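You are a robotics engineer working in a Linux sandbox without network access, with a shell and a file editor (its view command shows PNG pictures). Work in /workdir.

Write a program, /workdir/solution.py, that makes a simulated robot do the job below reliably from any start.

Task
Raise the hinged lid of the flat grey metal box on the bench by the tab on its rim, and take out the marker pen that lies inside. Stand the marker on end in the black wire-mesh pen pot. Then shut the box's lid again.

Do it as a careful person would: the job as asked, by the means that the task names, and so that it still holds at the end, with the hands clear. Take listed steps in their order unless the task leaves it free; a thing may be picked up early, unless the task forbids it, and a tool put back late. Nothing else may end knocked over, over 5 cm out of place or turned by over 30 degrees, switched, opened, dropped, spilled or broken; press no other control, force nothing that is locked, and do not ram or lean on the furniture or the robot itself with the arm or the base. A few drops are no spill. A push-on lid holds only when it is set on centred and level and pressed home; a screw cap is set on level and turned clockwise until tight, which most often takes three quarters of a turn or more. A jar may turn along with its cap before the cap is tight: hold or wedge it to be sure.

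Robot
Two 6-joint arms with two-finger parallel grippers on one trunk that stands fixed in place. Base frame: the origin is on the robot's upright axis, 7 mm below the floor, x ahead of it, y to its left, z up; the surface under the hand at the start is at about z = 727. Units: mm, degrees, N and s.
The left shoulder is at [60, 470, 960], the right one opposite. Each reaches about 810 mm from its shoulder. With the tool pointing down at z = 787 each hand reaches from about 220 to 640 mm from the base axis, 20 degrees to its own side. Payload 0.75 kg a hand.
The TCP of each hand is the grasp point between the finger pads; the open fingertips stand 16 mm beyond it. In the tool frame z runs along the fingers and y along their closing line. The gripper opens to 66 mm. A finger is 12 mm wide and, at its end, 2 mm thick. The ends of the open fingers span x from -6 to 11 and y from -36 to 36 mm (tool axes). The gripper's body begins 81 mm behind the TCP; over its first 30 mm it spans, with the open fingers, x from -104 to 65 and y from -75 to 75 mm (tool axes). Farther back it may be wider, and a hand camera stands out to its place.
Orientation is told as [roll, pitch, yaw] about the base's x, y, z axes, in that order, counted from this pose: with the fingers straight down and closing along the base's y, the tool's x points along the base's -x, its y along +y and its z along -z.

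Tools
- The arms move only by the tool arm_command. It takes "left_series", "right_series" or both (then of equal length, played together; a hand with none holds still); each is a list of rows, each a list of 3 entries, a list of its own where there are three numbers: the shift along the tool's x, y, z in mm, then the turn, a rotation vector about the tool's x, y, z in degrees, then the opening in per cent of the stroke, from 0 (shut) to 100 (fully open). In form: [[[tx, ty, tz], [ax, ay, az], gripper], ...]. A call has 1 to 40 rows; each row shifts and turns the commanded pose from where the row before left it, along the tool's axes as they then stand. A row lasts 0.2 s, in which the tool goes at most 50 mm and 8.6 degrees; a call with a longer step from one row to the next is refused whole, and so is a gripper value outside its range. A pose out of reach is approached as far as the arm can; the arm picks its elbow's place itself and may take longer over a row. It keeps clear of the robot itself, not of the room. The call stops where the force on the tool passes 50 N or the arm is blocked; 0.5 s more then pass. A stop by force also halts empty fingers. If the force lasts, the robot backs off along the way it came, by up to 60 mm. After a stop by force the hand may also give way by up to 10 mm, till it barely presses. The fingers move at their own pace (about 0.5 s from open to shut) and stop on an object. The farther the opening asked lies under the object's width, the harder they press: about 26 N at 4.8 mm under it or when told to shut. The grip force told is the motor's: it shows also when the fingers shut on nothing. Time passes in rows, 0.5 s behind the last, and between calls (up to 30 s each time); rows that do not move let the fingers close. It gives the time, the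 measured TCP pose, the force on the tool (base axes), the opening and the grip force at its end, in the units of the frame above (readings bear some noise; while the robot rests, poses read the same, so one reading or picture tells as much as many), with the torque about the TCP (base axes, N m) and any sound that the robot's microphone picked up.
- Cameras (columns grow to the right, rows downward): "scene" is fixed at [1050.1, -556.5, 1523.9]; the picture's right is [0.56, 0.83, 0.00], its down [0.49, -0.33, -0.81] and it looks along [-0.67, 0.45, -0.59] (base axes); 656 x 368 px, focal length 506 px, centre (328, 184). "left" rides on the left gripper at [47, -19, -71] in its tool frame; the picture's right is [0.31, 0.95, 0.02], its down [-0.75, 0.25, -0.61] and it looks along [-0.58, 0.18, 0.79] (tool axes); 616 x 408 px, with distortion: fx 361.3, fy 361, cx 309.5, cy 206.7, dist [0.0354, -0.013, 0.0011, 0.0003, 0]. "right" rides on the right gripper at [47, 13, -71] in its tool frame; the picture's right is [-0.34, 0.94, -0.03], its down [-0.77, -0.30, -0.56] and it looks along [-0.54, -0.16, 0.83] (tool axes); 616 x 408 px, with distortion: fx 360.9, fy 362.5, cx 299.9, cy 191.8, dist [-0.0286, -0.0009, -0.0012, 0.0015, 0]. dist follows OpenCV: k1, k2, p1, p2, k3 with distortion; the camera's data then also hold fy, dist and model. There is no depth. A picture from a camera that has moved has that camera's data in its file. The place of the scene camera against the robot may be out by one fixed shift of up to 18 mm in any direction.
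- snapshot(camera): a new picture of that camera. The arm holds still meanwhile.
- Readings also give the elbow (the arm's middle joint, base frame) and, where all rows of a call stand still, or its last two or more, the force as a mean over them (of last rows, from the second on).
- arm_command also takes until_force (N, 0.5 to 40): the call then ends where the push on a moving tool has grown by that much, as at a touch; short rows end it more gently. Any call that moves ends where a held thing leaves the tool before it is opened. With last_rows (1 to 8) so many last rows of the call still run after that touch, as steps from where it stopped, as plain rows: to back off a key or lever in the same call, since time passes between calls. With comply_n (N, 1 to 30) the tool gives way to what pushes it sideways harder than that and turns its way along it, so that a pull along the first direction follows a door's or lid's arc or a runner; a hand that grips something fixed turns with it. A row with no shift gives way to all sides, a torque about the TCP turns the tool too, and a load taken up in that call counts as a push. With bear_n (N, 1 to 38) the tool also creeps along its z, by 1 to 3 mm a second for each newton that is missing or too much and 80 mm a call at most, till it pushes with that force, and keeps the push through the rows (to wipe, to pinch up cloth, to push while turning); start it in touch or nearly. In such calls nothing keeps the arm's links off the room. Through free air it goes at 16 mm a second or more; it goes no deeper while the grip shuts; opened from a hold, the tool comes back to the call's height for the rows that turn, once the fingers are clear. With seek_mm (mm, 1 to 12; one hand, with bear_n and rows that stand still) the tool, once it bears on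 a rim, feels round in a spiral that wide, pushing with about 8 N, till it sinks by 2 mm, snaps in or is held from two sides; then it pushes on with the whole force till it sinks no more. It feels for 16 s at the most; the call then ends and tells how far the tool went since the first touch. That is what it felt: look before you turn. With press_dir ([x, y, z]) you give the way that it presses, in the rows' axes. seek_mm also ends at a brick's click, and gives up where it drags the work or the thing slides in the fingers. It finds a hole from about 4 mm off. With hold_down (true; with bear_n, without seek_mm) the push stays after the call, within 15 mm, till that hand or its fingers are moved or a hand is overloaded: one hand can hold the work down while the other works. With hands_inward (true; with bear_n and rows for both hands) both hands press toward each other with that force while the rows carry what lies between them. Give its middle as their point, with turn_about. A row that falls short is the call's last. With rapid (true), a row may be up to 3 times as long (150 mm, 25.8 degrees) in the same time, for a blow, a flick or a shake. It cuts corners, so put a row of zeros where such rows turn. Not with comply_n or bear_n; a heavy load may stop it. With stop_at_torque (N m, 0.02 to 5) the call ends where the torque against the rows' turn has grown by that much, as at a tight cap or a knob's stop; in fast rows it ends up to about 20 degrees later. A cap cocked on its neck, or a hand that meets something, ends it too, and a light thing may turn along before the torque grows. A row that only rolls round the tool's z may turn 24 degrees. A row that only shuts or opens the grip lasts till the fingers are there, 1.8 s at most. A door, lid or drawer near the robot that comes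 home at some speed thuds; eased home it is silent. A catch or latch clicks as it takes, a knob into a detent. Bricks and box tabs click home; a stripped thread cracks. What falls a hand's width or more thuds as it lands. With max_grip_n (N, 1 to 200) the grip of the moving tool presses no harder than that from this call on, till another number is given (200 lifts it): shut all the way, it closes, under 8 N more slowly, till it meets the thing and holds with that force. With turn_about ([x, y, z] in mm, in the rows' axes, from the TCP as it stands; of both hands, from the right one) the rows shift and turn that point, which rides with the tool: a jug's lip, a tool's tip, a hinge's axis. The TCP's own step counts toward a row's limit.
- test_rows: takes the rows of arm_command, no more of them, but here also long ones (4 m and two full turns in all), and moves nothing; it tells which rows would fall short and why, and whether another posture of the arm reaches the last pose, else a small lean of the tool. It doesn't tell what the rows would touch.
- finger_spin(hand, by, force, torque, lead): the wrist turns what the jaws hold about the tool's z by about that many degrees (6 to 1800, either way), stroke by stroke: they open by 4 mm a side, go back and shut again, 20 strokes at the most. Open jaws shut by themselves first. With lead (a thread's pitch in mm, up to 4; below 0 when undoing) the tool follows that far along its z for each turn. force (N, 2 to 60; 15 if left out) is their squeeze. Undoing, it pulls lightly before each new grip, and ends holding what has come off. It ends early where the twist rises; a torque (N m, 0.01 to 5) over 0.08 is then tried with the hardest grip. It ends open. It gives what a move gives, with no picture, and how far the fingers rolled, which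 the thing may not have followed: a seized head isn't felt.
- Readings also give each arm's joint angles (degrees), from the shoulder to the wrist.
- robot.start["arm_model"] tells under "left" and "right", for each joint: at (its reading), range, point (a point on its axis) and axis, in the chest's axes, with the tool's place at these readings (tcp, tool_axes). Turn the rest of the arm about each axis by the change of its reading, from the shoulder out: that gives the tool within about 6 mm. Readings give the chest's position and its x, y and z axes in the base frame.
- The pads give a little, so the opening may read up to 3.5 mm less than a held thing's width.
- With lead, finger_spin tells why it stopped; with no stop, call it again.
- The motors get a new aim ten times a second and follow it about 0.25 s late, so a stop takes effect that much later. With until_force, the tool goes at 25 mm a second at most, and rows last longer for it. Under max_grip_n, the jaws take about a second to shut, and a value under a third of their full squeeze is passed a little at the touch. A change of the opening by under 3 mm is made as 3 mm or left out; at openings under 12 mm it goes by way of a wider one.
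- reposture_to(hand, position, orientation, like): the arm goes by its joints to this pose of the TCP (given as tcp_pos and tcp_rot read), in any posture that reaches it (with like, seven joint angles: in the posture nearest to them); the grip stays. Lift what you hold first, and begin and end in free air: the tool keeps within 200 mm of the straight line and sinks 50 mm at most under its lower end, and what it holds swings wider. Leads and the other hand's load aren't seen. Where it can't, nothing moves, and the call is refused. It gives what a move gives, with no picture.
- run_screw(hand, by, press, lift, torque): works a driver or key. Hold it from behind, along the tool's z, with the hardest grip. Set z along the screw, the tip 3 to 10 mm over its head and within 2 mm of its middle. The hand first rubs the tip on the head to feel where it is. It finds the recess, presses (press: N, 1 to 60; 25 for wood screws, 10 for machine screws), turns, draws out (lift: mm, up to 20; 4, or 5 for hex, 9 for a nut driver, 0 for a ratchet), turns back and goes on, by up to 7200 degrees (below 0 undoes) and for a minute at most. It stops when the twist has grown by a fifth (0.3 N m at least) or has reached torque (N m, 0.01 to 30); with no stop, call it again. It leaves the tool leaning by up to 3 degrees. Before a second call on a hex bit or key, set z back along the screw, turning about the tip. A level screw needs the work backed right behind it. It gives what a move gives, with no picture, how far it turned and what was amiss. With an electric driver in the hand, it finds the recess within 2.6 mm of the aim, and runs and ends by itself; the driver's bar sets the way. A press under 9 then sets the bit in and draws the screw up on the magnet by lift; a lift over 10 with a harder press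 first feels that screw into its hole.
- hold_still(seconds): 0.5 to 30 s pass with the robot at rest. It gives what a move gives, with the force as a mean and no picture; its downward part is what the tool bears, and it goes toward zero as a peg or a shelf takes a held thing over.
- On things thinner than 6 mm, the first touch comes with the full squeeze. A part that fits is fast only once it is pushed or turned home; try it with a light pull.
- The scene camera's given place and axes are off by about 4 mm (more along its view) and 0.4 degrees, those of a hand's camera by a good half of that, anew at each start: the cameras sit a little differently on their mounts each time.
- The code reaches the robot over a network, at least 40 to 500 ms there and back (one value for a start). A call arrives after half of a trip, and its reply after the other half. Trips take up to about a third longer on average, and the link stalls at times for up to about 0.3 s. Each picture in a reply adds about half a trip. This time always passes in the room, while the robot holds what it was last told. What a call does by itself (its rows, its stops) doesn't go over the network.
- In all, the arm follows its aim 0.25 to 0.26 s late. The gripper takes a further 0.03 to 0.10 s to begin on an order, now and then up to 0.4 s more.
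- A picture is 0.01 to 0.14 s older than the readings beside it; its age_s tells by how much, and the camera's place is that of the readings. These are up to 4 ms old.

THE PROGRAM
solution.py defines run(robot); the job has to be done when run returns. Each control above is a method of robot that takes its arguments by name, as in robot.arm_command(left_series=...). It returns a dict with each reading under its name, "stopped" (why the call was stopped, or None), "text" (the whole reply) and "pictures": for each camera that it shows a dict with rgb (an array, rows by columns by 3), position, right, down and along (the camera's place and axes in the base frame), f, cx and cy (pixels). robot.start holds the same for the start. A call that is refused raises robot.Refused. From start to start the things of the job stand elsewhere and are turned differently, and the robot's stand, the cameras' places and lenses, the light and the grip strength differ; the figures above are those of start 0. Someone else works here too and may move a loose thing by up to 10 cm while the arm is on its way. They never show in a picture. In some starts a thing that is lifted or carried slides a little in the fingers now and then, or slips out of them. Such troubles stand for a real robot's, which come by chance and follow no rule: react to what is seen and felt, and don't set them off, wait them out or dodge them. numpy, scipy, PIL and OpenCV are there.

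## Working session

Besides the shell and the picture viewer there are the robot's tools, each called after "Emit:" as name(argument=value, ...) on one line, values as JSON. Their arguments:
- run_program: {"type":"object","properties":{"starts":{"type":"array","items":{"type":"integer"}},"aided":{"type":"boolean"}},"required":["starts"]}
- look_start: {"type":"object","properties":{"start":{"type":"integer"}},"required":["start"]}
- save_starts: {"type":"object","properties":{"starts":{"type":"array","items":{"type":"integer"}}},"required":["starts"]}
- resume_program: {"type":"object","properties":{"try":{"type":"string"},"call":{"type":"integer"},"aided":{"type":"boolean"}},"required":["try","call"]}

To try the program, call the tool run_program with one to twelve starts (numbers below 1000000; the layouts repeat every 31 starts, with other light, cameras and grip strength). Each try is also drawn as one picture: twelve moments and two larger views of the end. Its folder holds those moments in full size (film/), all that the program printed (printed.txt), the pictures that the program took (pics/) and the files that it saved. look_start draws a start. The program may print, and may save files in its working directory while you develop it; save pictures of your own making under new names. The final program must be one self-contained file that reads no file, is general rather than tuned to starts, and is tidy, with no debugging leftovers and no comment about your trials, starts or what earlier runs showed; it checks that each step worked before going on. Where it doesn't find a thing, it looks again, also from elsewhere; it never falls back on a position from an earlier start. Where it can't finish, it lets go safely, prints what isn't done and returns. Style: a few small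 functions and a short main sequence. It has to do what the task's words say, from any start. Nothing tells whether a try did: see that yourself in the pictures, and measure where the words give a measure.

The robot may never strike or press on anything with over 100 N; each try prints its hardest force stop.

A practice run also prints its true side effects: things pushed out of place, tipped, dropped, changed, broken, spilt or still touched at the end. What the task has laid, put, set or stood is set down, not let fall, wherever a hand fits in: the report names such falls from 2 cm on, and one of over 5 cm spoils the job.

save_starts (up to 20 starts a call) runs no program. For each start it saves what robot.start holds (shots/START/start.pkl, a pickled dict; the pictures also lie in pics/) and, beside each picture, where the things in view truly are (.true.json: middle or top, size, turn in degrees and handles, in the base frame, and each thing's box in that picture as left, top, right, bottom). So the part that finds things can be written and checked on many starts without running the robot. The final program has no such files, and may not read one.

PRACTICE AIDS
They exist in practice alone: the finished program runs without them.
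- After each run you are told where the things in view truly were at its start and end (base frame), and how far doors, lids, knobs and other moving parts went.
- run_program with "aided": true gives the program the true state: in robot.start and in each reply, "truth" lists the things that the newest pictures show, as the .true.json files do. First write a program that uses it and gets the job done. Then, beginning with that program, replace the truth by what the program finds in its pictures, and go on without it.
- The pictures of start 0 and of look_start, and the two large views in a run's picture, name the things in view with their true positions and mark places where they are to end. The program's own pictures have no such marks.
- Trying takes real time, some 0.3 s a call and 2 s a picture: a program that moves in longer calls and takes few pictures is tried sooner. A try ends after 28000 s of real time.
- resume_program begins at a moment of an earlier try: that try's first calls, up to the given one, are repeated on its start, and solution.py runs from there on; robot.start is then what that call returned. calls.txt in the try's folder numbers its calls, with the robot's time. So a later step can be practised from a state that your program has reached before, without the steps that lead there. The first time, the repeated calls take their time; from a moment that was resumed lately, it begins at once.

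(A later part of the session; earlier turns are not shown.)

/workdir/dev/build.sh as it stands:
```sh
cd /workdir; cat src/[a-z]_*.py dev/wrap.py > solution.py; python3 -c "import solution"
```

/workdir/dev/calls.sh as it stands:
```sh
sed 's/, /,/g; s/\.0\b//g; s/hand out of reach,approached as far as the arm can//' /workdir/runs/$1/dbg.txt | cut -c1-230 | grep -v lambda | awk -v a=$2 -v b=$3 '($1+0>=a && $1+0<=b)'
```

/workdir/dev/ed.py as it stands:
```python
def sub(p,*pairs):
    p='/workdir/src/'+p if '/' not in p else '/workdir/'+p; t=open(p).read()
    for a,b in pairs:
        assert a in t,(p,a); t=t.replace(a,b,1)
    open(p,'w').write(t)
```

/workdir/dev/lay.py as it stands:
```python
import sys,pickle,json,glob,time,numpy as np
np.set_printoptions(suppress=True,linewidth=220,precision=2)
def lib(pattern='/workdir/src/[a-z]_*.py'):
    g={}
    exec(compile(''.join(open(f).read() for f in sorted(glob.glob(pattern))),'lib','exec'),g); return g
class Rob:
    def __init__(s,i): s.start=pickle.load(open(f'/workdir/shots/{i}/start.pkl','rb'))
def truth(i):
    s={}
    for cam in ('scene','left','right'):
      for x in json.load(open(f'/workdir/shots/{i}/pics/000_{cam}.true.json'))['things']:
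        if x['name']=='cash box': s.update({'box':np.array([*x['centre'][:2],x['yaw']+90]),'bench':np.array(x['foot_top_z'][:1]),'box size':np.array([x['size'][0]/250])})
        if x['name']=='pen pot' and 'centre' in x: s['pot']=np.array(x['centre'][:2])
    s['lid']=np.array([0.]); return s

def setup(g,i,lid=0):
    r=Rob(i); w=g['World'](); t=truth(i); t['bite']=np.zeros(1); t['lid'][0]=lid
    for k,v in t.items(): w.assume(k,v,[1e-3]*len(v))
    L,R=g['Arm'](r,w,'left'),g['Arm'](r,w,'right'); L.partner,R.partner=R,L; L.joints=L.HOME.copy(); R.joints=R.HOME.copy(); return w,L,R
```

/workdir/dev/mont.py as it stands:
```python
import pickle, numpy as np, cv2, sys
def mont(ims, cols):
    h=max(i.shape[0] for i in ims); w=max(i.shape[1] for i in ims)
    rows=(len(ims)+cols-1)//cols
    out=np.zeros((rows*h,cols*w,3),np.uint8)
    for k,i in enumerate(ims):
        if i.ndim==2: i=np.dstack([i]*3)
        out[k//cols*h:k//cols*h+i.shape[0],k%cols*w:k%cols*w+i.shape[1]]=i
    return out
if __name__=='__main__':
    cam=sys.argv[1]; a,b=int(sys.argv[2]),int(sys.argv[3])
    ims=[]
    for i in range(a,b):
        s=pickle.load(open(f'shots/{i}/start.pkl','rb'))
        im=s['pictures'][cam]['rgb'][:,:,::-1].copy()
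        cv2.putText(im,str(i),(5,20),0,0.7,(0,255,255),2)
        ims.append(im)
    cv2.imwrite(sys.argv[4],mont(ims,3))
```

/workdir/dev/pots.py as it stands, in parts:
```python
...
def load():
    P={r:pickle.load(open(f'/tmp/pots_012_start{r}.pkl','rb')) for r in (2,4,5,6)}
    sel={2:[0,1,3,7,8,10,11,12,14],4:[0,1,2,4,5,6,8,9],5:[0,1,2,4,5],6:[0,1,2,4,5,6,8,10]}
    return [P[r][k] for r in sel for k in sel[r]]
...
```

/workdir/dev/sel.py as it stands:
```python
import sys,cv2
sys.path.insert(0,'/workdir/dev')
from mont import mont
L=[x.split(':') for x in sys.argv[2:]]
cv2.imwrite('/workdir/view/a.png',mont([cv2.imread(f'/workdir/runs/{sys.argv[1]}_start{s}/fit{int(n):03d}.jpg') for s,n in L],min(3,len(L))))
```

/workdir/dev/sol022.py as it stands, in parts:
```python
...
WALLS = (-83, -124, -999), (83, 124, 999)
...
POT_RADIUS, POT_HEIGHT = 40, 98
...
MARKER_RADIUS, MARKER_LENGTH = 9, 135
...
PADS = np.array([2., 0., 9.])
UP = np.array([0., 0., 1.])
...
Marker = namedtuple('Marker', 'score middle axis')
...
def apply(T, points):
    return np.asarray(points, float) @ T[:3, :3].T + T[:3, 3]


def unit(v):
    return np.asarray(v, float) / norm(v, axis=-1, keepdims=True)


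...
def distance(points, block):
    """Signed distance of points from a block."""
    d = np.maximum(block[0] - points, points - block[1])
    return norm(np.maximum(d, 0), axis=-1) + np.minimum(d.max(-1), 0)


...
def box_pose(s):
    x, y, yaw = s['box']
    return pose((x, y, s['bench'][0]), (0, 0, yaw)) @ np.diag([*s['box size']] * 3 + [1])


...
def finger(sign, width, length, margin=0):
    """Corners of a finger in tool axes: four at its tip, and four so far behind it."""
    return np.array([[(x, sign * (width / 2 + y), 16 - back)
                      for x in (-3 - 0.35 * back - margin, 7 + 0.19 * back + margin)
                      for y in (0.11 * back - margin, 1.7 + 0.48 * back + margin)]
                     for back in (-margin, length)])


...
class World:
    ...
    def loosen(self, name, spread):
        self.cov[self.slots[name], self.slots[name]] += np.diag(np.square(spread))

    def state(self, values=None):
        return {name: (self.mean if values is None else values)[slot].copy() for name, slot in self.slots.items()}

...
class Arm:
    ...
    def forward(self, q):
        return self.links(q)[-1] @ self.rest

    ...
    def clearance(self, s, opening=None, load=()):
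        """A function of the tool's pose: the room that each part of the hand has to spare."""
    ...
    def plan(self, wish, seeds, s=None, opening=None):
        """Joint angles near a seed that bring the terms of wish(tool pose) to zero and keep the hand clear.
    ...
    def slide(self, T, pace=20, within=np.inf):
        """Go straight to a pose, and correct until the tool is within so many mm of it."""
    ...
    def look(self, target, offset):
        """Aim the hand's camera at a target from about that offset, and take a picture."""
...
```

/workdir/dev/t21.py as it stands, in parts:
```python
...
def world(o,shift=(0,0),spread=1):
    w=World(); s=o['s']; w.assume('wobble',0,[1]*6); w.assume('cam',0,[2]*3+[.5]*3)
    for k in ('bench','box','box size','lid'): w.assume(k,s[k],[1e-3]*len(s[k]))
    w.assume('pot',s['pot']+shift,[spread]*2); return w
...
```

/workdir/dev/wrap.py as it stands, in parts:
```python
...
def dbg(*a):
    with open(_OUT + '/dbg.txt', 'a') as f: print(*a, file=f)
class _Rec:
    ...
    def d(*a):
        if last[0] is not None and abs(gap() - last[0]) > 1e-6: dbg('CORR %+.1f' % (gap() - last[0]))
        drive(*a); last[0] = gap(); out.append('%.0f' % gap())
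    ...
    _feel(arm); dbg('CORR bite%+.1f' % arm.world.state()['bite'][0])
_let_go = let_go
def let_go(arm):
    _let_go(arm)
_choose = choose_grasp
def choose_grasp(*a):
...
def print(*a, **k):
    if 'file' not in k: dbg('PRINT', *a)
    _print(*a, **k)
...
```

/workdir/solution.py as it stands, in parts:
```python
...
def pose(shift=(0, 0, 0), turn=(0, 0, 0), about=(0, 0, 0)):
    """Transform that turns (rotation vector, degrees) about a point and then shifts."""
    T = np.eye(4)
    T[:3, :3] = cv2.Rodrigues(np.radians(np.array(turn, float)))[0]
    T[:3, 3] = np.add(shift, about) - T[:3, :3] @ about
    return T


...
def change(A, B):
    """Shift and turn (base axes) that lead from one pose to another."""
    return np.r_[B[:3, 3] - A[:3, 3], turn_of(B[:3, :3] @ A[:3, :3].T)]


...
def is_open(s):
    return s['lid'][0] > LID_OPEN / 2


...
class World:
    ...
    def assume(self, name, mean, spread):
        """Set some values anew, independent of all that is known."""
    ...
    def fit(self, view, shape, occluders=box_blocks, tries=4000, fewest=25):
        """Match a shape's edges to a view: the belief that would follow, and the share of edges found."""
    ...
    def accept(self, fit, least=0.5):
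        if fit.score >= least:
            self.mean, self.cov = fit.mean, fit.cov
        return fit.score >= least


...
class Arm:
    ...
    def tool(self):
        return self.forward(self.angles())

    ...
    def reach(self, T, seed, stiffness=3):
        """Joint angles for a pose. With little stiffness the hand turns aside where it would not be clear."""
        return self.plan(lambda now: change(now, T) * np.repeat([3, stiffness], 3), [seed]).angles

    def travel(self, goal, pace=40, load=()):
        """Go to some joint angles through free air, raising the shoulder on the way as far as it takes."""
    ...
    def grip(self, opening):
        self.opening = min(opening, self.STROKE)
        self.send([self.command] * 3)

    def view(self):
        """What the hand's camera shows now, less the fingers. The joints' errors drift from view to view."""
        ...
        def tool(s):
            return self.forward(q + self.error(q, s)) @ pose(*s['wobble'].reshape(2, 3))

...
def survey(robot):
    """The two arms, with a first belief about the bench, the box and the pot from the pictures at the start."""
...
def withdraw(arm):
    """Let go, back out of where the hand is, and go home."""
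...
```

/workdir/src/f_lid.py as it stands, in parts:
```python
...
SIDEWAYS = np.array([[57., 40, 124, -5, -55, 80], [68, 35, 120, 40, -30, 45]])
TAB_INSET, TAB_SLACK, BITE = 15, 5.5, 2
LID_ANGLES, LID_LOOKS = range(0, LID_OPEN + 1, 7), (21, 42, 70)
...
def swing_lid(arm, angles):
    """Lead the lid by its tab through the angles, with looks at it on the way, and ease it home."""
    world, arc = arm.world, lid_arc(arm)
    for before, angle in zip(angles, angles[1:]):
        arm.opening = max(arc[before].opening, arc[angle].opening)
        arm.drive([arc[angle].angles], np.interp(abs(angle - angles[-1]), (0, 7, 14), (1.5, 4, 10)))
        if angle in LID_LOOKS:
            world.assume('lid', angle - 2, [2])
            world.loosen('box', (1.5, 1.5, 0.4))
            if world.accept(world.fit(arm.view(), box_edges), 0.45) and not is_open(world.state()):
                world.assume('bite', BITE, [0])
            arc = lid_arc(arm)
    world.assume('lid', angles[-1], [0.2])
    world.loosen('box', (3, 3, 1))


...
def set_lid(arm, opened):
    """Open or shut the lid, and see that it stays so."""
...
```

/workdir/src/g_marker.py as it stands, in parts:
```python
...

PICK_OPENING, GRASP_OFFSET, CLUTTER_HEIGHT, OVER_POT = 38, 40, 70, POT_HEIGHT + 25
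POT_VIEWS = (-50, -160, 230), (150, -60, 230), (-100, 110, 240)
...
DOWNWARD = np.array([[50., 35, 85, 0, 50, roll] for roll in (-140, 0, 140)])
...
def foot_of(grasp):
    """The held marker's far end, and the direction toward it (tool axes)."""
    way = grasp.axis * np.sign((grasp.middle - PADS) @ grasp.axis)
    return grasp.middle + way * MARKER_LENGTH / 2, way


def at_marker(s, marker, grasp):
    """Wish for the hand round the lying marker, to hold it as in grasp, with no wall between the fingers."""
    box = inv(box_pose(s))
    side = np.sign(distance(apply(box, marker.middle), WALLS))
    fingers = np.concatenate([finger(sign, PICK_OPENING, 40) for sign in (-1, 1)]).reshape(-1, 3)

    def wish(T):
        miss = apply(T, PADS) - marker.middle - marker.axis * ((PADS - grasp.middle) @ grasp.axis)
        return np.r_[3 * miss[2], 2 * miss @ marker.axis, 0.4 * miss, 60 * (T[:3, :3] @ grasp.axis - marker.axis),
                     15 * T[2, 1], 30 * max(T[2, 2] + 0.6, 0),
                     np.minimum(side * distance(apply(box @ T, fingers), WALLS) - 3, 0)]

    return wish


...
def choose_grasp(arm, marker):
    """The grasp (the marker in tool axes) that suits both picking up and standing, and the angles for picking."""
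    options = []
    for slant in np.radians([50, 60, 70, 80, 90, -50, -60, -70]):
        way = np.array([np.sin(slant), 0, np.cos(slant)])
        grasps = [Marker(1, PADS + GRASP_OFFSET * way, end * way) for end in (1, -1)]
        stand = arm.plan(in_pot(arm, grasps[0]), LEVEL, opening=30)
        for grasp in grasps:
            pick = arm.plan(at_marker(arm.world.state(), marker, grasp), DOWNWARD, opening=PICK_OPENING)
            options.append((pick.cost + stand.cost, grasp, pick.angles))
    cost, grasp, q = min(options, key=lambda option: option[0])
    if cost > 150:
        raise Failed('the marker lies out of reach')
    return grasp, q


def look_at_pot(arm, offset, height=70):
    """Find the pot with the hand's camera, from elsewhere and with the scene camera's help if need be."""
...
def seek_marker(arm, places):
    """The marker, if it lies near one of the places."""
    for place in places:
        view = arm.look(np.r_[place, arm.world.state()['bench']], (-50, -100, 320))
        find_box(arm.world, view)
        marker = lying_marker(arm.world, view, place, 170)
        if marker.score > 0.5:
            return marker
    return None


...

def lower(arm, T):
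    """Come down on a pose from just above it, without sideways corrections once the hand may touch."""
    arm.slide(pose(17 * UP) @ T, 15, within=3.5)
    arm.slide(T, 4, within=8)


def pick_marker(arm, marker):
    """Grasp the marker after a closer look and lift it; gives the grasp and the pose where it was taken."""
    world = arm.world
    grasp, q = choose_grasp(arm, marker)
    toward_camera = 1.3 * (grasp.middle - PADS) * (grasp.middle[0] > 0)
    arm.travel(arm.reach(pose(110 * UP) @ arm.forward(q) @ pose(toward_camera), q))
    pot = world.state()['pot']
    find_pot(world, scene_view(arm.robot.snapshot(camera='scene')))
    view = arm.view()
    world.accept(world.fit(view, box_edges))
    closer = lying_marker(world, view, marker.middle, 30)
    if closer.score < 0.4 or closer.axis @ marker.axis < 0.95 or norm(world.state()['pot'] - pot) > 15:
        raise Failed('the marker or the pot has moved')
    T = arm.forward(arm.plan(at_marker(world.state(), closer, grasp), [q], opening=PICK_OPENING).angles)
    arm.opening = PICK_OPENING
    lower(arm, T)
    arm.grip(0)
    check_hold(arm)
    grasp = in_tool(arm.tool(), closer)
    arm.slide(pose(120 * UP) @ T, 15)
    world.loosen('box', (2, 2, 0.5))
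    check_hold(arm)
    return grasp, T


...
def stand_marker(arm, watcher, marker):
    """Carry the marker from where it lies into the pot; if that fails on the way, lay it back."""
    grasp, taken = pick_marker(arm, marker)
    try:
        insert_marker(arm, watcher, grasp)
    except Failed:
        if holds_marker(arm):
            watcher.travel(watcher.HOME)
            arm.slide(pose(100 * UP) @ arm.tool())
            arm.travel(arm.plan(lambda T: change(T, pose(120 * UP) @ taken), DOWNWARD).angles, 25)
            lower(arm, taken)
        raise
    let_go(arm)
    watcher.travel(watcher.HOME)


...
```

```bash
cd /workdir/dev && python3 - <<'EOF'
from ed import sub
sub('g_marker.py',
("PICK_OPENING, GRASP_OFFSET, CLUTTER_HEIGHT, OVER_POT = 38, 40, 70, POT_HEIGHT + 25","GRASP_OFFSET, CLUTTER_HEIGHT, OVER_POT = 40, 70, POT_HEIGHT + 25"),
('''def at_marker(s, marker, grasp):
    """Wish for the hand round the lying marker, to hold it as in grasp, with no wall between the fingers."""
    box = inv(box_pose(s))
    side = np.sign(distance(apply(box, marker.middle), WALLS))
    fingers = np.concatenate([finger(sign, PICK_OPENING, 40) for sign in (-1, 1)]).reshape(-1, 3)

    def wish(T):
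        miss = apply(T, PADS) - marker.middle - marker.axis * ((PADS - grasp.middle) @ grasp.axis)
        return np.r_[3 * miss[2], 2 * miss @ marker.axis, 0.4 * miss, 60 * (T[:3, :3] @ grasp.axis - marker.axis),
                     15 * T[2, 1], 30 * max(T[2, 2] + 0.6, 0),
                     np.minimum(side * distance(apply(box @ T, fingers), WALLS) - 3, 0)]

    return wish
''','''def plan_pick(arm, marker, grasp, seeds):
    """A plan and an opening that put the fingers round the lying marker, as in grasp, with no wall between them."""
    box = inv(box_pose(arm.world.state()))
    spot = marker.middle + marker.axis * ((PADS - grasp.middle) @ grasp.axis)
    wall = distance(apply(box, spot), WALLS)
    opening = np.interp(abs(wall), (12, 36), (30, 40))
    fingers = np.concatenate([finger(sign, opening, 40) for sign in (-1, 1)]).reshape(-1, 3)

    def wish(T):
        miss = apply(T, PADS) - spot
        return np.r_[3 * (miss[2] - 6 * abs(T[2, 1])), 2 * miss @ marker.axis, 0.4 * miss,
                     max(abs(miss @ T[:3, 1]) + MARKER_RADIUS - opening / 2, 0),
                     60 * (T[:3, :3] @ grasp.axis - marker.axis), 15 * T[2, 1], 30 * max(T[2, 2] + 0.6, 0),
                     np.minimum(np.sign(wall) * distance(apply(box @ T, fingers), WALLS) - 1, 0)]

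    return arm.plan(wish, seeds, opening=opening), opening
'''),
('''            pick = arm.plan(at_marker(arm.world.state(), marker, grasp), DOWNWARD, opening=PICK_OPENING)
            options.append((pick.cost + stand.cost, grasp, pick.angles))''','''            pick, _ = plan_pick(arm, marker, grasp, DOWNWARD)
            options.append((pick.cost + stand.cost + 6 * (slant < 0), grasp, pick.angles))'''),
('''def lower(arm, T):''','''def lower(arm, T, within=np.inf):'''),
("    arm.slide(T, 4, within=8)","    arm.slide(T, 4, within)"),
("1.3 * (grasp.middle - PADS) * (grasp.middle[0] > 0)","1.4 * (grasp.middle - PADS) * np.sign(grasp.middle[0])"),
('''    T = arm.forward(arm.plan(at_marker(world.state(), closer, grasp), [q], opening=PICK_OPENING).angles)
    arm.opening = PICK_OPENING
    lower(arm, T)
''','''    pick, arm.opening = plan_pick(arm, closer, grasp, [q])
    T = arm.forward(pick.angles)
    world.loosen('box', (3, 3, 0.7))
    lower(arm, T)
'''),
("    world.loosen('box', (2, 2, 0.5))\n",""),
('''        lower(arm, T)
        find_pot''','''        lower(arm, T, within=8)
        find_pot'''),
("view = arm.look(np.r_[place, arm.world.state()['bench']], (-50, -100, 320))","view = arm.look(np.r_[place - (25, 45), arm.world.state()['bench']], (-25, -55, 320))"),
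)
EOF
cat > t35.py <<'EOF'
from lay import *
__import__('cv2').setNumThreads(1)
g=lib(); globals().update(g)
i=int(sys.argv[1]); w,L,R=setup(g,i,105); s=w.state(); k=s['box size'][0]
for x,y,yaw in ((0,0,90),(-82+9/k,0,90),(82-9/k,0,90),(-64,0,90),(55,0,90),(45,0,90),(-82+9/k,50,90),(82-9/k,-50,90),(0,123-9/k,0),(0,-123+9/k,0),(0,50,30),(0,0,0)):
    B=box_pose(s); m=Marker(1,apply(B,(x,y,0))+13*UP,unit(B[:3,:3]@[np.cos(np.radians(yaw)),np.sin(np.radians(yaw)),0])); t0=time.process_time()
    try: grasp,q=choose_grasp(R,m)
    except Failed as e: print(x,y,yaw,e); continue
    p,op=plan_pick(R,m,grasp,[q])
    T=R.forward(q); P=apply(T,np.concatenate([finger(sg,op,0)[0] for sg in (-1,1)])); tips=P[:,2]-s['bench']-4; ac=(P-m.middle)@np.cross(m.axis,UP)
    print('%d %d %d'%(x,y,yaw),q.round(),'ax',grasp.axis,'op %.0f cost %.0f'%(op,p.cost),'roll %.0f'%np.degrees(np.arcsin(T[2,1])),'clr %.0f'%R.clearance(s,op)(T).min(),'tips z',tips[:4].min().round(),tips[4:].min().round(),'across',ac[[0,4]].round())
EOF
(OMP_NUM_THREADS=1 python3 t35.py 15 > /tmp/a0 & OMP_NUM_THREADS=1 python3 t35.py 11 > /tmp/a1; wait); cat /tmp/a0 /tmp/a1 | tr -s ' '
```

```text
0 0 90 [ 48. 55. 69. 32. 35. 119.] ax [0.87 0. 0.5 ] op 40 cost 0 roll 0 clr 3 tips z 0.0 0.0 across [-20. 20.]
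-72 0 90 [ 49. 63. 53. 35. 65. 131.] ax [0.94 0. 0.34] op 30 cost 41 roll -24 clr -4 tips z 10.0 -3.0 across [-7. 21.]
72 0 90 [ 53. 58. 64. -23. 28. 160.] ax [0.94 0. 0.34] op 30 cost 39 roll 27 clr -5 tips z -3.0 11.0 across [-19. 8.]
-64 0 90 [ 50. 61. 56. 30. 60. 132.] ax [0.94 0. 0.34] op 33 cost 20 roll -18 clr -3 tips z 8.0 -3.0 across [-9. 22.]
55 0 90 [ 52. 58. 61. -6. 34. 147.] ax [0.94 0. 0.34] op 37 cost 14 roll 19 clr -2 tips z -3.0 9.0 across [-19. 16.]
45 0 90 [ 51. 58. 60. -0. 37. 143.] ax [0.94 0. 0.34] op 40 cost 9 roll 15 clr -2 tips z -3.0 8.0 across [-20. 18.]
-72 50 90 [ 50. 63. 59. 57. 48. -65.] ax [-0.77 0. 0.64] op 30 cost 55 roll 22 clr -3 tips z -3.0 9.0 across [24. -4.]
72 -50 90 [ 52. 55. 69. -26. 37. 163.] ax [0.98 0. 0.17] op 30 cost 39 roll 26 clr -4 tips z -3.0 11.0 across [-20. 7.]
0 113.81632653061224 0 the marker lies out of reach
0 -113 0 [ 64. 63. 52. -26. 77. -106.] ax [0.94 0. 0.34] op 30 cost 56 roll 18 clr -4 tips z -2.0 8.0 across [-24. 5.]
0 50 30 [ 64. 62. 54. -22. 38. -126.] ax [0.87 0. 0.5 ] op 40 cost 6 roll -6 clr -5 tips z 3.0 -1.0 across [-17. 23.]
0 0 0 [ 64. 63. 50. -19. 52. -100.] ax [0.94 0. 0.34] op 40 cost 5 roll -10 clr -1 tips z 5.0 -2.0 across [-20. 20.]
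0 0 90 [ 48. 50. 75. 7. 47. 140.] ax [0.98 0. 0.17] op 40 cost 0 roll 0 clr -1 tips z 1.0 1.0 across [-20. 20.]
-73 0 90 [ 47. 54. 70. 27. 66. 132.] ax [0.98 0. 0.17] op 30 cost 38 roll -24 clr -5 tips z 11.0 -2.0 across [-7. 20.]
73 0 90 [ 50. 51. 78. -30. 34. 168.] ax [0.98 0. 0.17] op 30 cost 37 roll 25 clr -4 tips z -2.0 11.0 across [-20. 7.]
-64 0 90 [ 48. 50. 76. 22. 56. 133.] ax [0.98 0. 0.17] op 33 cost 16 roll -15 clr -3 tips z 7.0 -2.0 across [-9. 22.]
55 0 90 [ 49. 50. 76. -15. 36. 155.] ax [0.98 0. 0.17] op 37 cost 13 roll 18 clr -2 tips z -3.0 9.0 across [-19. 16.]
45 0 90 [ 48. 50. 76. -8. 39. 150.] ax [0.98 0. 0.17] op 40 cost 7 roll 13 clr -2 tips z -2.0 8.0 across [-20. 18.]
-73 50 90 [ 47. 58. 64. 38. 62. 129.] ax [0.94 0. 0.34] op 30 cost 38 roll -26 clr -4 tips z 11.0 -3.0 across [-8. 19.]
73 -50 90 [ 56. 63. 53. -34. 58. -10.] ax [-0.98 -0. -0.17] op 30 cost 57 roll -30 clr -2 tips z 13.0 -3.0 across [ 7. -19.]
0 114 0 [ 60. 63. 52. 1. 39. -112.] ax [0.98 0. 0.17] op 30 cost 39 roll -24 clr -4 tips z 11.0 -2.0 across [-6. 21.]
0 -114 0 [ 58. 53. 73. -19. 73. -108.] ax [0.98 0. 0.17] op 30 cost 38 roll 24 clr -5 tips z -2.0 10.0 across [-21. 7.]
0 50 30 [ 63. 51. 78. -36. 32. -112.] ax [0.87 0. 0.5 ] op 40 cost 1 roll -1 clr -3 tips z 1.0 0.0 across [-19. 21.]
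0 0 0 [ 63. 54. 69. -23. 53. -97.] ax [0.94 0. 0.34] op 40 cost 1 roll -0 clr -1 tips z 1.0 1.0 across [-20. 20.]
```

```bash
cd /workdir/dev && python3 - <<'EOF'
from ed import sub
sub('g_marker.py',
('''def lower(arm, T, within=np.inf):''','''def over(T, height):
    """A pose raised by about that much in the plane between its fingers, and so away from a wall that it leans from."""
    return pose(height * unit(UP - T[2, 1] * T[:3, 1])) @ T


def lower(arm, T, within=np.inf):'''),
("arm.slide(pose(17 * UP) @ T, 15, within=3.5)","arm.slide(over(T, 17), 15, within=3.5)"),
("pose(110 * UP) @ arm.forward(q) @ pose(toward_camera)","over(arm.forward(q), 110) @ pose(toward_camera)"),
("arm.slide(pose(120 * UP) @ T, 15)","arm.slide(over(T, 120), 15)"),
("change(T, pose(120 * UP) @ taken)","change(T, over(taken, 120))"),
)
sub('f_lid.py',("TAB_INSET, TAB_SLACK, BITE = 15, 5.5, 2","TAB_INSET, TAB_SLACK, BITE = 15, 5.5, 2"),
("            if world.accept(world.fit(arm.view(), box_edges), 0.45) and not is_open(world.state()):\n                world.assume('bite', BITE, [0])",
 "            if world.accept(world.fit(arm.view(), box_edges), 0.45) and not is_open(world.state()):\n                world.assume('bite', BITE / 2, [0])"))
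sub('dev/wrap.py',("_let_go = let_go\ndef let_go(arm):\n    _let_go(arm)\n","_lower = lower\ndef lower(arm, T, *a, **k):\n    try: _lower(arm, T, *a, **k)\n    finally: d = change(T, arm.tool())[:3]; dbg('CORR y%+.0fz%+.0f' % (d @ T[:3, 1], d[2]))\n"))
EOF
cat > x_wall.py <<'EOF'

def run(robot):
    left, right = survey(robot)
    set_lid(left, True); w = right.world; arm = right
    look_at_pot(arm, POT_VIEWS[0])
    for x, y, yaw in ((1, 0, 90), (-1, 0, 90), (0, -1, 0), (0, 1, 0), (1, -.3, 90), (-1, .3, 90), (0, 0, 0)):
        for k in range(5):
            try:
                m = seek_marker(arm, [w.state()['box'][:2]])
                print('at', apply(inv(box_pose(w.state())), m.middle)[:2].round())
                grasp, T = pick_marker(arm, m); print('picked', k + 1, arm.width); break
            except Failed as e:
                print('x:', e); withdraw(arm)
        else: return
        s = w.state(); B = box_pose(s); ax = unit(B[:3, :3] @ [np.cos(np.radians(yaw)), np.sin(np.radians(yaw)), 0])
        way = B[:3, :3] @ ((x, 0, 0) if yaw else (0, y, 0))
        m = Marker(1, apply(B, (83 * x, 124 * y, 0)) + 13 * UP - 30 * way, ax)
        try: g2, q = choose_grasp(arm, m)
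        except Failed:
            print('skip'); lower(arm, T); withdraw(arm); continue
        g3 = g2._replace(middle=PADS + 40 * foot_of(grasp)[1], axis=foot_of(grasp)[1] * np.sign(g2.axis[2]))
        p = min((plan_pick(arm, m, g3._replace(axis=g3.axis * e), DOWNWARD)[0] for e in (1, -1)), key=lambda p: p.cost)
        T = arm.forward(p.angles)
        try:
            arm.travel(arm.reach(over(T, 120), p.angles), 25); lower(arm, T); arm.grip(30); arm.slide(over(T, 30))
            if x or y:
                mid = apply(T, g3.middle); S = pose(-28 * way + ax * ((mid - apply(T, PADS)) @ ax) + 4 * UP) @ T
                arm.grip(1); arm.slide(over(S, 30)); arm.slide(S, 8); arm.slide(pose(33 * way) @ S, 3); arm.slide(over(S, 60))
        except Failed as e: print('place:', e)
        withdraw(arm)
EOF
cd ..; cat src/[a-z]_*.py dev/x_wall.py dev/wrap.py > solution.py; python3 -c "import solution"
```

```text
(no output)
```

Emit:
run_program(starts=[23,25], aided=true)

```text
start 23: the program ran to its end; ended at 516 s after 195 calls; force stops 0; side effects: none; picture: runs/023_start23/film.png
truly, at the start (base frame, mm): cash box lid middle [453.0, 69.0, 781.0], turned to -0.0 degrees (shut 0.0, open 105.0); pen pot middle [328.0, -233.0, 761.0], turned -99.0 degrees; orange clasp middle [487.0, -387.0, 755.0], turned to -0.0 degrees (shut 0.0, open 80.0); orange carrying handle middle [553.0, -379.0, 782.0], turned to -0.0 degrees (shut 0.0, open 95.0); craft case lid middle [542.0, -380.0, 771.0], turned to -0.0 degrees (shut 0.0, open 112.0); craft case middle [541.0, -380.0, 738.0], turned -83.0 degrees; cash box middle [457.0, 69.0, 736.0], turned -88.0 degrees; card trimming middle [633.0, -267.0, 714.0], turned 72.0 degrees; beige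 film offcut middle [624.0, -293.0, 712.0], its own corners [[615.0, -280.0, 712.0], [621.0, -309.0, 712.0], [634.0, -306.0, 712.0], [628.0, -277.0, 712.0]], 100% lying open; card trimming middle [651.0, -254.0, 714.0], turned 36.0 degrees; pink film offcut middle [631.0, -324.0, 712.0], its own corners [[624.0, -317.0, 712.0], [627.0, -334.0, 712.0], [638.0, -331.0, 712.0], [634.0, -315.0, 712.0]], 100% lying open; card trimming middle [650.0, -292.0, 714.0], turned -12.0 degrees; card trimming middle [662.0, -277.0, 714.0], turned -45.0 degrees; cream film offcut middle [637.0, -345.0, 717.0], its own corners [[651.0, -345.0, 714.0], [630.0, -335.0, 717.0], [629.0, -340.0, 724.0], [650.0, -349.0, 722.0]], 86% lying open; green film offcut middle [664.0, -284.0, 713.0], its own corners [[644.0, -267.0, 713.0], [657.0, -308.0, 712.0], [683.0, -301.0, 715.0], [670.0, -259.0, 712.0]], 100% lying open; card trimming middle [655.0, -302.0, 714.0], turned -47.0 degrees
truly, at the end (base frame, mm): cash box lid middle [573.0, 71.0, 837.0], turned to 105.0 degrees (shut 0.0, open 105.0); marker pen middle [474.0, -45.0, 725.0], turned -174.0 degrees; pen pot top [328.0, -233.0, 716.0], turned -99.0 degrees; orange clasp middle [487.0, -387.0, 755.0], turned to -0.0 degrees (shut 0.0, open 80.0); orange carrying handle middle [553.0, -379.0, 782.0], turned to -0.0 degrees (shut 0.0, open 95.0); pen pot middle [328.0, -233.0, 761.0], turned -99.0 degrees; craft case lid middle [542.0, -380.0, 771.0], turned to -0.0 degrees (shut 0.0, open 112.0)
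truly, parts that move: cash box lid turns from 0 (shut) to 105 (open) degrees: -0 at the start, -0 to 105 on the way, 105 at the end; orange clasp turns from 0 (shut) to 80 (open) degrees: -0 at the start, -0 to -0 on the way, -0 at the end; orange carrying handle turns from 0 (shut) to 95 (open) degrees: -0 at the start, -0 to -0 on the way, -0 at the end; craft case lid turns from 0 (shut) to 112 (open) degrees: -0 at the start, -0 to -0 on the way, -0 at the end
at [0. 0.]
x: the marker is not in the fingers
at [-31.  31.]
picked 2 16.8
at [40. -1.]
picked 1 16.6
at [-55.   0.]
picked 1 16.8
at [   1. -103.]
x: the marker is not in the fingers
at [   2. -112.]
x: the hand is held up
at [   1. -112.]
x: the hand is held up
at [   1. -112.]
x: the marker is not in the fingers
at [   1. -113.]
x: the marker is not in the fingers

start 25: the program ran to its end; ended at 124 s after 52 calls; force stops 0; side effects: none; picture: runs/023_start25/film.png
truly, at the start (base frame, mm): cash box lid middle [392.0, -24.0, 787.0], turned to -0.0 degrees (shut 0.0, open 105.0); orange carrying handle middle [418.0, -425.0, 781.0], turned to -0.0 degrees (shut 0.0, open 95.0); craft case lid middle [408.0, -422.0, 770.0], turned to -0.0 degrees (shut 0.0, open 112.0); orange clasp middle [354.0, -410.0, 754.0], turned to -0.0 degrees (shut 0.0, open 80.0); pen pot middle [244.0, -241.0, 760.0], turned -76.0 degrees; craft case middle [406.0, -422.0, 737.0], turned -103.0 degrees; cash box middle [396.0, -25.0, 738.0], turned -102.0 degrees; card trimming middle [508.0, -358.0, 713.0], turned 60.0 degrees; beige film offcut middle [494.0, -381.0, 711.0], its own corners [[487.0, -367.0, 711.0], [487.0, -396.0, 711.0], [501.0, -396.0, 711.0], [500.0, -367.0,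 711.0]], 100% lying open; card trimming middle [527.0, -349.0, 713.0], turned 25.0 degrees; pink film offcut middle [494.0, -413.0, 711.0], its own corners [[488.0, -405.0, 711.0], [489.0, -422.0, 711.0], [499.0, -422.0, 711.0], [499.0, -405.0, 711.0]], 100% lying open; card trimming middle [519.0, -385.0, 713.0], turned -26.0 degrees; cream film offcut middle [496.0, -435.0, 716.0], its own corners [[510.0, -437.0, 713.0], [490.0, -424.0, 716.0], [489.0, -429.0, 723.0], [508.0, -441.0, 721.0]], 86% lying open; card trimming middle [534.0, -373.0, 713.0], turned -57.0 degrees; green film offcut middle [534.0, -380.0, 712.0], its own corners [[518.0, -359.0, 712.0], [523.0, -402.0, 711.0], [549.0, -401.0, 714.0], [545.0, -357.0, 711.0]], 100% lying open; card trimming middle [522.0, -399.0, 713.0], turned -24.0 degrees
truly, at the end (base frame, mm): cash box lid middle [530.0, -53.0, 850.0], turned to 105.0 degrees (shut 0.0, open 105.0); marker pen middle [363.0, 33.0, 724.0], turned -103.0 degrees; cash box middle [399.0, -27.0, 738.0], turned -101.0 degrees; pen pot middle [244.0, -241.0, 760.0], turned -76.0 degrees; orange clasp middle [354.0, -410.0, 754.0], turned to -0.0 degrees (shut 0.0, open 80.0); orange carrying handle middle [418.0, -425.0, 781.0], turned to -0.0 degrees (shut 0.0, open 95.0); craft case lid middle [408.0, -422.0, 770.0], turned to -0.0 degrees (shut 0.0, open 112.0); card trimming middle [508.0, -358.0, 713.0], turned 60.0 degrees; card trimming middle [527.0, -349.0, 713.0], turned 25.0 degrees; craft case middle [406.0, -422.0, 737.0], turned -103.0 degrees; card trimming middle [534.0, -373.0, 713.0], turned -57.0 degrees; card trimming middle [519.0, -385.0, 713.0], turned -26.0 degrees; lobed leaf sprig middle [720.0, -136.0, 786.0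], turned -24.0 degrees; green film offcut middle [534.0, -380.0, 712.0], its own corners [[518.0, -359.0, 712.0], [523.0, -402.0, 711.0], [549.0, -401.0, 714.0], [545.0, -357.0, 711.0]], 100% lying open; cream flower tub middle [712.0, -80.0, 756.0], turned -78.0 degrees; card trimming middle [522.0, -399.0, 713.0], turned -24.0 degrees
truly, parts that move: cash box lid turns from 0 (shut) to 105 (open) degrees: -0 at the start, -0 to 105 on the way, 105 at the end; orange carrying handle turns from 0 (shut) to 95 (open) degrees: -0 at the start, -0 to -0 on the way, -0 at the end; craft case lid turns from 0 (shut) to 112 (open) degrees: -0 at the start, -0 to -0 on the way, -0 at the end; orange clasp turns from 0 (shut) to 80 (open) degrees: -0 at the start, -0 to -0 on the way, -0 at the end
at [1. 1.]
x: the marker is not in the fingers
Traceback (most recent call last):
  File "solution.py", line 1177, in run
    try: _run(rec)
         ~~~~^^^^^
  File "solution.py", line 1075, in run
    print('at', apply(inv(box_pose(w.state())), m.middle)[:2].round())
                                                ^^^^^^^^
AttributeError: 'NoneType' object has no attribute 'middle'
```

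```bash
cd /workdir && sh dev/brief.sh '023*'; sh dev/calls.sh 023_start23 140 196 | grep -v FIT | cut -c1-110 | awk '$0 ~ /MARK/ || ($0 ~ /,7[0-9][0-9](\.[0-9])?\] q/)'
```

```text
== 023_start23
B(-0,536,72) P[328,-233,761] b82 p76 b75 b88 b86 b59 B(19.4,536,72) M[457,69,725],-88,0 b74 c+1.3 B(41,537,71) M[458,68,724],-88,0 b68 c+1.3 B(68.8,538,71) b80 c+1.7 r0-5 B(105,538,71) b79 p61 b83 #15L86 
  PRINT at [0. 0.]
  p29! b80 #18L79 cy+1z+1 
   the marker is not in the fingers
  B(105,550,77) M[442,98,726],-97,90 b80 #20L81 
  PRINT at [-31.  31.]
  p44! b84 #23L67 cy+7z+10 
  PRINT picked 2 16.8
  cy+4z+3 B(105,553,79) M[511,76,725],-87,36 b83 #25L66 
  PRINT at [40. -1.]
  p44! b64 #28L87 cy+5z+4 
  PRINT picked 1 16.6
  cy+1z+5 B(105,552,78) M[424,73,725],-87,54 b83 #30L66 
  PRINT at [-55.   0.]
  p28! b90 #33L64 cy+1z+1 
  PRINT picked 1 16.8
  cy-2z+18 B(105,551,78) M[482,-22,726],-175,72 b81 #35L67 
  PRINT at [   1. -103.]
  p73 b73 #38L59 cy+1z+11 
   the marker is not in the fingers
  B(105,551,77) M[482,-29,725],-177,18 b83 #40L72 
  PRINT at [   2. -112.]
  p73 b75 #43L66 cy+2z+30 
   the hand is held up
  B(105,548,76) M[480,-30,725],-176,18 b83 #45L72 
  PRINT at [   1. -112.]
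  p74 b74 #48L67 cy+3z+30 
   the hand is held up
  b82 #50L73 
  PRINT at [   1. -112.]
  p69 b75 #53L56 cy+1z+21 
   the marker is not in the fingers
  B(105,541,71) M[478,-39,725],-174,18 b81 #55L72 
  PRINT at [   1. -113.]
  p68 b73 #58L62 cy+2z+14 
   the marker is not in the fingers
 
== 023_start25
B(-0,483,-43) P[244,-241,760] b99 p83 b77 b83 b82 b59 B(19.1,483,-43) M[396,-25,724],-101,0 b46 c+0.9 B(39.8,485,-44) M[398,-26,724],-101,0 b51 c+0.8 B(67.6,486,-45) M[399,-27,724],-101,0 b57 c-0.8 r0-5 B(105,486,-45) b77 p65 b75 #15L85 
  PRINT at [1. 1.]
  p84 b79 #18L79 cy+2z-1 
   the marker is not in the fingers
  M[363,33,724],-103,0 b75 #20L42 CRASH 
  
 
141 MARK 40 lying 0.72 [474.1,-30,725.9] [-1,-0.07,0]
145 MARK 43 lying 0.66 [474.1,-33,726.1] [-0.99,-0.11,0]
146 370.7 right 9 p [437.7,-19.4,757.5] q [63,61,58,-48,64,-101] F [3,2,12] w 29.2 0
147 371.9 right 3 p [437.5,-19.9,757.5] q [63,61,58,-48,64,-100] F [11,14,14] w 29.7 0
148 373 right 3 p [437.5,-20,757.6] q [63,61,58,-48,64,-100] F [10,13,13] w 29.9 0
149 374.2 right 3 p [437.5,-21.1,758.3] q [63,61,58,-48,64,-100] F [6,2,15] w 32.2 0.1
150 376.2 right 7 p [412.1,-13.7,784.5] q [66,57,60,-47,67,-100] F [11,20,-11] w 32.9 0
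154 MARK 45 lying 0.72 [473.6,-31.6,726] [-1,-0.08,0]
158 MARK 48 lying 0.67 [474.7,-34.5,726.2] [-0.99,-0.12,0]
159 412.1 right 9 p [437,-22.3,757.6] q [63,61,58,-48,64,-100] F [9,18,11] w 29 0.1
160 413.2 right 3 p [437.1,-22.4,757.7] q [63,61,59,-49,64,-100] F [7,9,14] w 29.4 0
161 414.5 right 3 p [436.3,-23.3,757.8] q [63,61,58,-48,64,-101] F [-3,-12,15] w 29.7 0.1
162 415.6 right 3 p [436.5,-23.8,758.1] q [63,61,58,-48,65,-101] F [2,-2,16] w 31.5 0
163 417.6 right 7 p [411.8,-15.4,785.9] q [66,57,60,-47,68,-101] F [10,20,-9] w 32.7 0.1
167 MARK 50 lying 0.73 [472.3,-32.6,726.2] [-1,-0.07,0]
171 MARK 53 lying 0.56 [477,-35,726.3] [-0.99,-0.1,0]
172 452.9 right 9 p [435.6,-22.4,752] q [61,62,54,-38,66,-109] F [7,12,8] w 29.2 0.2
173 453.9 right 2 p [435.5,-22.4,751.7] q [61,62,55,-38,65,-108] F [6,8,9] w 29 0.1
174 454.8 right 2 p [434.8,-23.2,752] q [61,62,55,-38,66,-108] F [6,4,8] w 29.7 0.2
175 456.8 right 7 p [437.8,-22.8,750.7] q [61,61,56,-40,63,-106] F [-7,-10,21] w 29 0
176 458.1 right 3 p [436.8,-24.7,744.7] q [61,62,56,-40,63,-106] F [2,6,16] w 0 25.9
177 459.5 right 3 p [443.5,-31.1,745.2] q [60,62,56,-40,63,-106] F [8,10,16] w 30.8 0
178 461.5 right 7 p [421.4,-24.1,774.8] q [62,58,59,-39,67,-106] F [12,23,-10] w 32 0.1
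182 MARK 55 lying 0.72 [474.7,-38,726.1] [-0.99,-0.1,-0]
186 MARK 58 lying 0.62 [480.4,-38.7,726.2] [-0.99,-0.13,-0]
187 497.1 right 9 p [434.6,-31.3,749.2] q [60,62,54,-36,68,-112] F [5,8,6] w 29.9 0
188 498.1 right 2 p [435.1,-30.9,748.8] q [60,62,54,-36,67,-112] F [12,21,4] w 29.7 0.1
189 499.1 right 2 p [434.3,-32.1,749] q [60,62,54,-36,68,-112] F [5,5,4] w 30.1 0
190 501 right 7 p [441,-34.3,744.4] q [60,62,55,-38,66,-110] F [4,9,11] w 29.7 0
191 502.4 right 3 p [440,-36.2,739.8] q [60,63,55,-38,65,-110] F [4,9,9] w 0 25.7
192 503.7 right 3 p [442,-40,735.7] q [60,63,55,-38,65,-110] F [8,12,5] w 31.7 0
193 505.7 right 7 p [422.8,-40.8,766.9] q [61,58,59,-37,69,-110] F [12,21,-9] w 32 0
```

```bash
cd /workdir && python3 dev/sel.py 023 25:20 23:16 23:35 23:38 23:43 23:58; grep "FIT.*pot" runs/023_start23/dbg.txt | cut -c1-100; sh dev/calls.sh 023_start23 41 50 | cut -c1-120
```

```text
3 FIT 4 pot 0.76 ok (0.76/54 0.76/54) [322.6, -216.7]
38 FIT 13 pot 0.61 ok (0.61/36 0.66/42) [327.2, -229.3]
42 FIT 16 pot 0.29 REJ (0.14/-19 0.29/-1) [409.7, -159.8]
54 FIT 21 pot 0.44 REJ (0.44/16 0.45/18) [326.0, -231.3]
78 FIT 26 pot 0.44 REJ (0.44/16 0.44/16) [325.9, -230.1]
102 FIT 31 pot 0.28 REJ (0.14/-18 0.28/-2) [390.2, -145.5]
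130 FIT 36 pot 0.73 ok (0.73/50 0.74/52) [326.4, -230.2]
144 FIT 41 pot 0.73 ok (0.73/50 0.73/51) [326.3, -229.7]
157 FIT 46 pot 0.74 ok (0.74/51 0.73/51) [326.3, -229.3]
170 FIT 51 pot 0.69 ok (0.69/45 0.69/46) [326.2, -229.3]
185 FIT 56 pot 0.68 ok (0.68/44 0.68/44) [326.1, -229.3]
41 96.2 right 13 p [465.5,70.2,843.8] q [45,58,46,39,51,117] F [-18,-20,4] w 66 0
42 FIT 16 pot 0.29 REJ (0.14/-19 0.29/-1) [409.7,-159.8]
43 FIT 17 box 0.80 ok [713.1] [454.3,65.7,2.4] [0.921] [105]
43 MARK 18 lying 0.79 [456.3,64.2,726.1] [0.04,-1,-0]
44 100.7 right 9 p [470.5,13.6,752.6] q [40,59,64,53,40,95] F [4,3,4] w 40 0.1
45 102.7 right 7 p [470.7,12.8,737] q [40,61,63,54,39,94] F [-16,-18,12] w 40.5 1.6
46 104 right 3 p [468,15.5,736.9] q [41,61,63,54,39,94] F [-15,-13,10] w 0 22.8
47 105.4 right 3 p [472.2,13.7,737] q [40,61,63,54,39,94] F [-3,-3,5] w 32 0.1
48 107.4 right 7 p [472.7,-7,766.8] q [39,55,69,54,40,93] F [16,14,-10] w 32 0
49 109.4 right 7 p [472.6,-8.9,857.4] q [38,45,70,47,47,103] F [0,0,-8] w 32 0
50 115.2 right 25 p [338.9,-392.1,1153] q [13,-22,96,4,90,14] F [12,2,8] w 66 0
```

View /workdir/view/a.png

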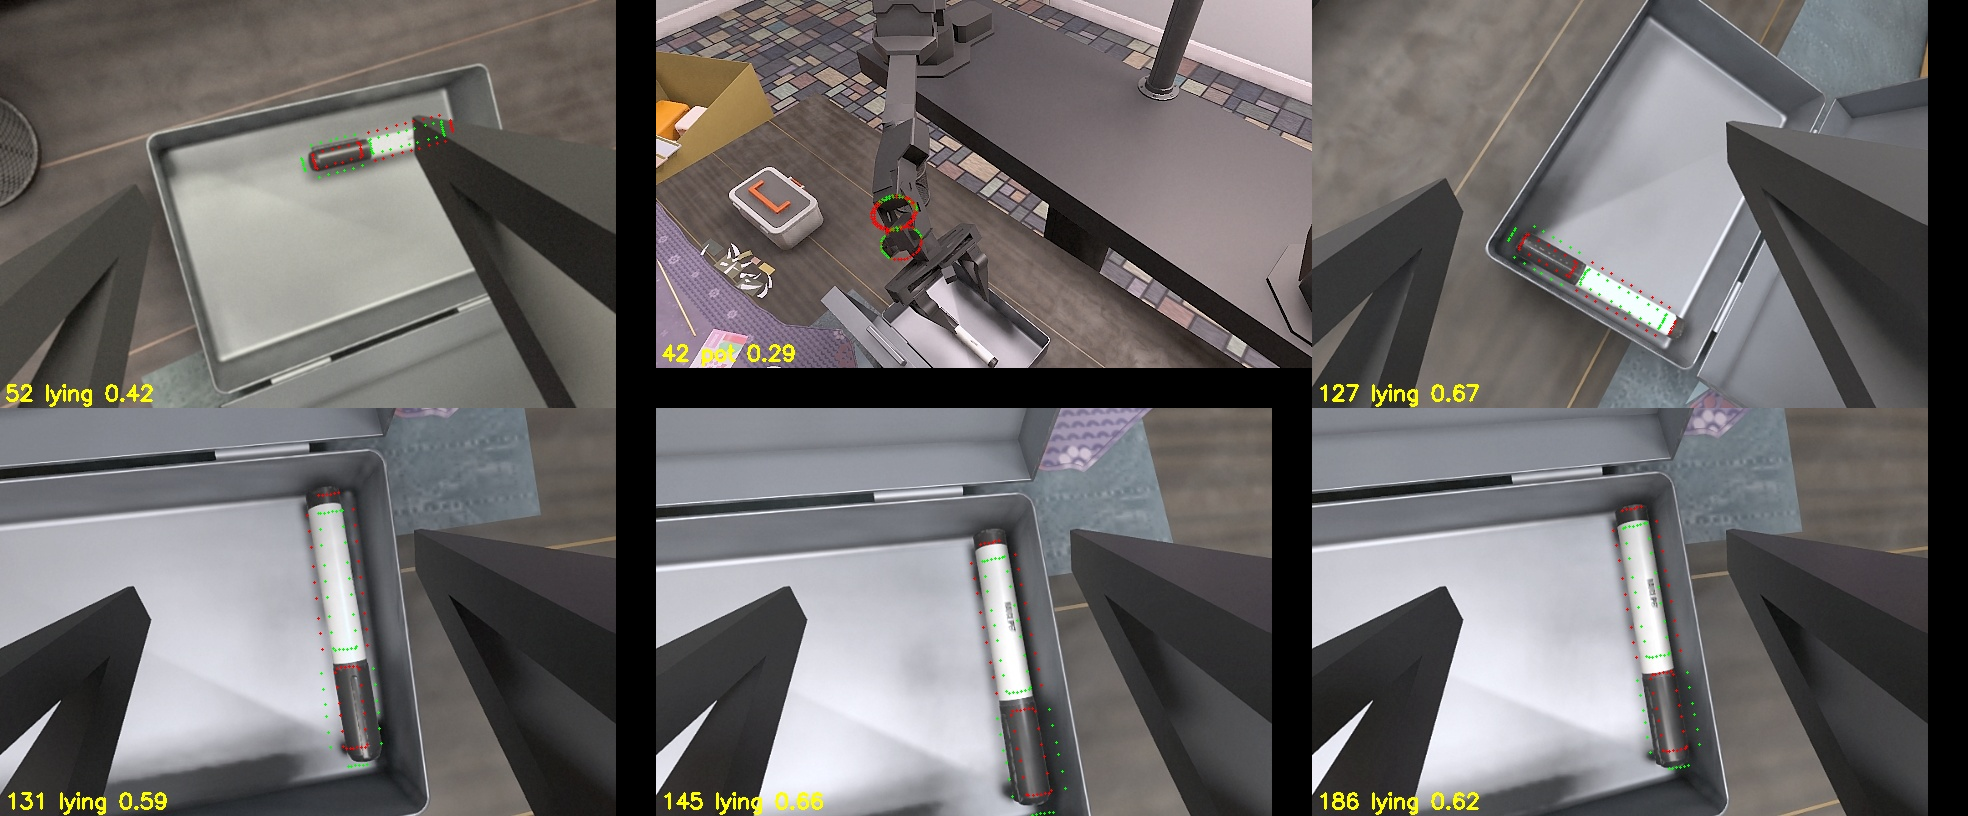

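```bash
cd /workdir/dev && python3 - <<'EOF'
from lay import *
for run,rg in (('023_start23',range(40,53)),('023_start25',range(40,53))):
  log=pickle.load(open(f'/workdir/runs/{run}/log.pkl','rb'))
  for n in rg:
    name,kw,r=log[n]; print(n,name,r.get('time_s'),list(r.get('pictures',{})),[(t['name'][:6],t.get('pivot') or t.get('centre')) for t in r.get('truth',[]) if t['name'] in('marker pen','cash box lid')])
EOF
```

```text
40 snapshot None ['right'] [('cash b', [538.0, 71.0, 761.0]), ('marker', [458.0, 68.0, 724.0])]
41 arm_command 96.2 [] [('cash b', [538.0, 71.0, 761.0]), ('marker', [458.0, 68.0, 724.0])]
42 snapshot None ['scene'] [('cash b', [538.0, 71.0, 761.0]), ('marker', [458.0, 68.0, 724.0])]
43 snapshot None ['right'] [('cash b', [538.0, 71.0, 761.0]), ('marker', [458.0, 68.0, 724.0])]
44 arm_command 100.7 [] [('cash b', [538.0, 71.0, 761.0]), ('marker', [417.0, 93.0, 724.0])]
45 arm_command 102.7 [] [('cash b', [538.0, 72.0, 761.0]), ('marker', [418.0, 94.0, 724.0])]
46 arm_command 104.0 [] [('cash b', [552.0, 79.0, 761.0]), ('marker', [445.0, 97.0, 726.0])]
47 arm_command 105.4 [] [('cash b', [550.0, 77.0, 761.0]), ('marker', [442.0, 98.0, 726.0])]
48 arm_command 107.4 [] [('cash b', [550.0, 77.0, 761.0]), ('marker', [442.0, 98.0, 726.0])]
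49 arm_command 109.4 [] [('cash b', [550.0, 77.0, 761.0]), ('marker', [442.0, 98.0, 726.0])]
50 arm_command 115.2 [] [('cash b', [550.0, 77.0, 761.0]), ('marker', [442.0, 98.0, 726.0])]
51 arm_command 118.5 [] [('cash b', [550.0, 77.0, 761.0]), ('marker', [442.0, 98.0, 726.0])]
52 snapshot None ['right'] [('cash b', [550.0, 77.0, 761.0]), ('marker', [442.0, 98.0, 726.0])]
40 snapshot None ['right'] [('cash b', [486.0, -45.0, 766.0]), ('marker', [399.0, -27.0, 724.0])]
41 arm_command 100.7 [] [('cash b', [486.0, -45.0, 766.0]), ('marker', [399.0, -27.0, 724.0])]
42 snapshot None ['scene'] [('cash b', [486.0, -45.0, 766.0]), ('marker', [399.0, -27.0, 724.0])]
43 snapshot None ['right'] [('cash b', [486.0, -45.0, 766.0]), ('marker', [399.0, -27.0, 724.0])]
44 arm_command 105.5 [] [('cash b', [486.0, -45.0, 766.0]), ('marker', [363.0, 33.0, 724.0])]
45 arm_command 107.1 [] [('cash b', [486.0, -45.0, 766.0]), ('marker', [363.0, 33.0, 724.0])]
46 arm_command 108.6 [] [('cash b', [486.0, -45.0, 766.0]), ('marker', [363.0, 33.0, 724.0])]
47 arm_command 110.9 [] [('cash b', [486.0, -45.0, 766.0]), ('marker', [363.0, 33.0, 724.0])]
48 arm_command 113.0 [] [('cash b', [486.0, -45.0, 766.0]), ('marker', [363.0, 33.0, 724.0])]
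49 arm_command 115.1 [] [('cash b', [486.0, -45.0, 766.0]), ('marker', [363.0, 33.0, 724.0])]
50 arm_command 120.8 [] [('cash b', [486.0, -45.0, 766.0]), ('marker', [363.0, 33.0, 724.0])]
51 arm_command 124.1 [] [('cash b', [486.0, -45.0, 766.0]), ('marker', [363.0, 33.0, 724.0])]
52 snapshot None ['right'] [('cash b', [486.0, -45.0, 766.0]), ('marker', [363.0, 33.0, 724.0])]
```

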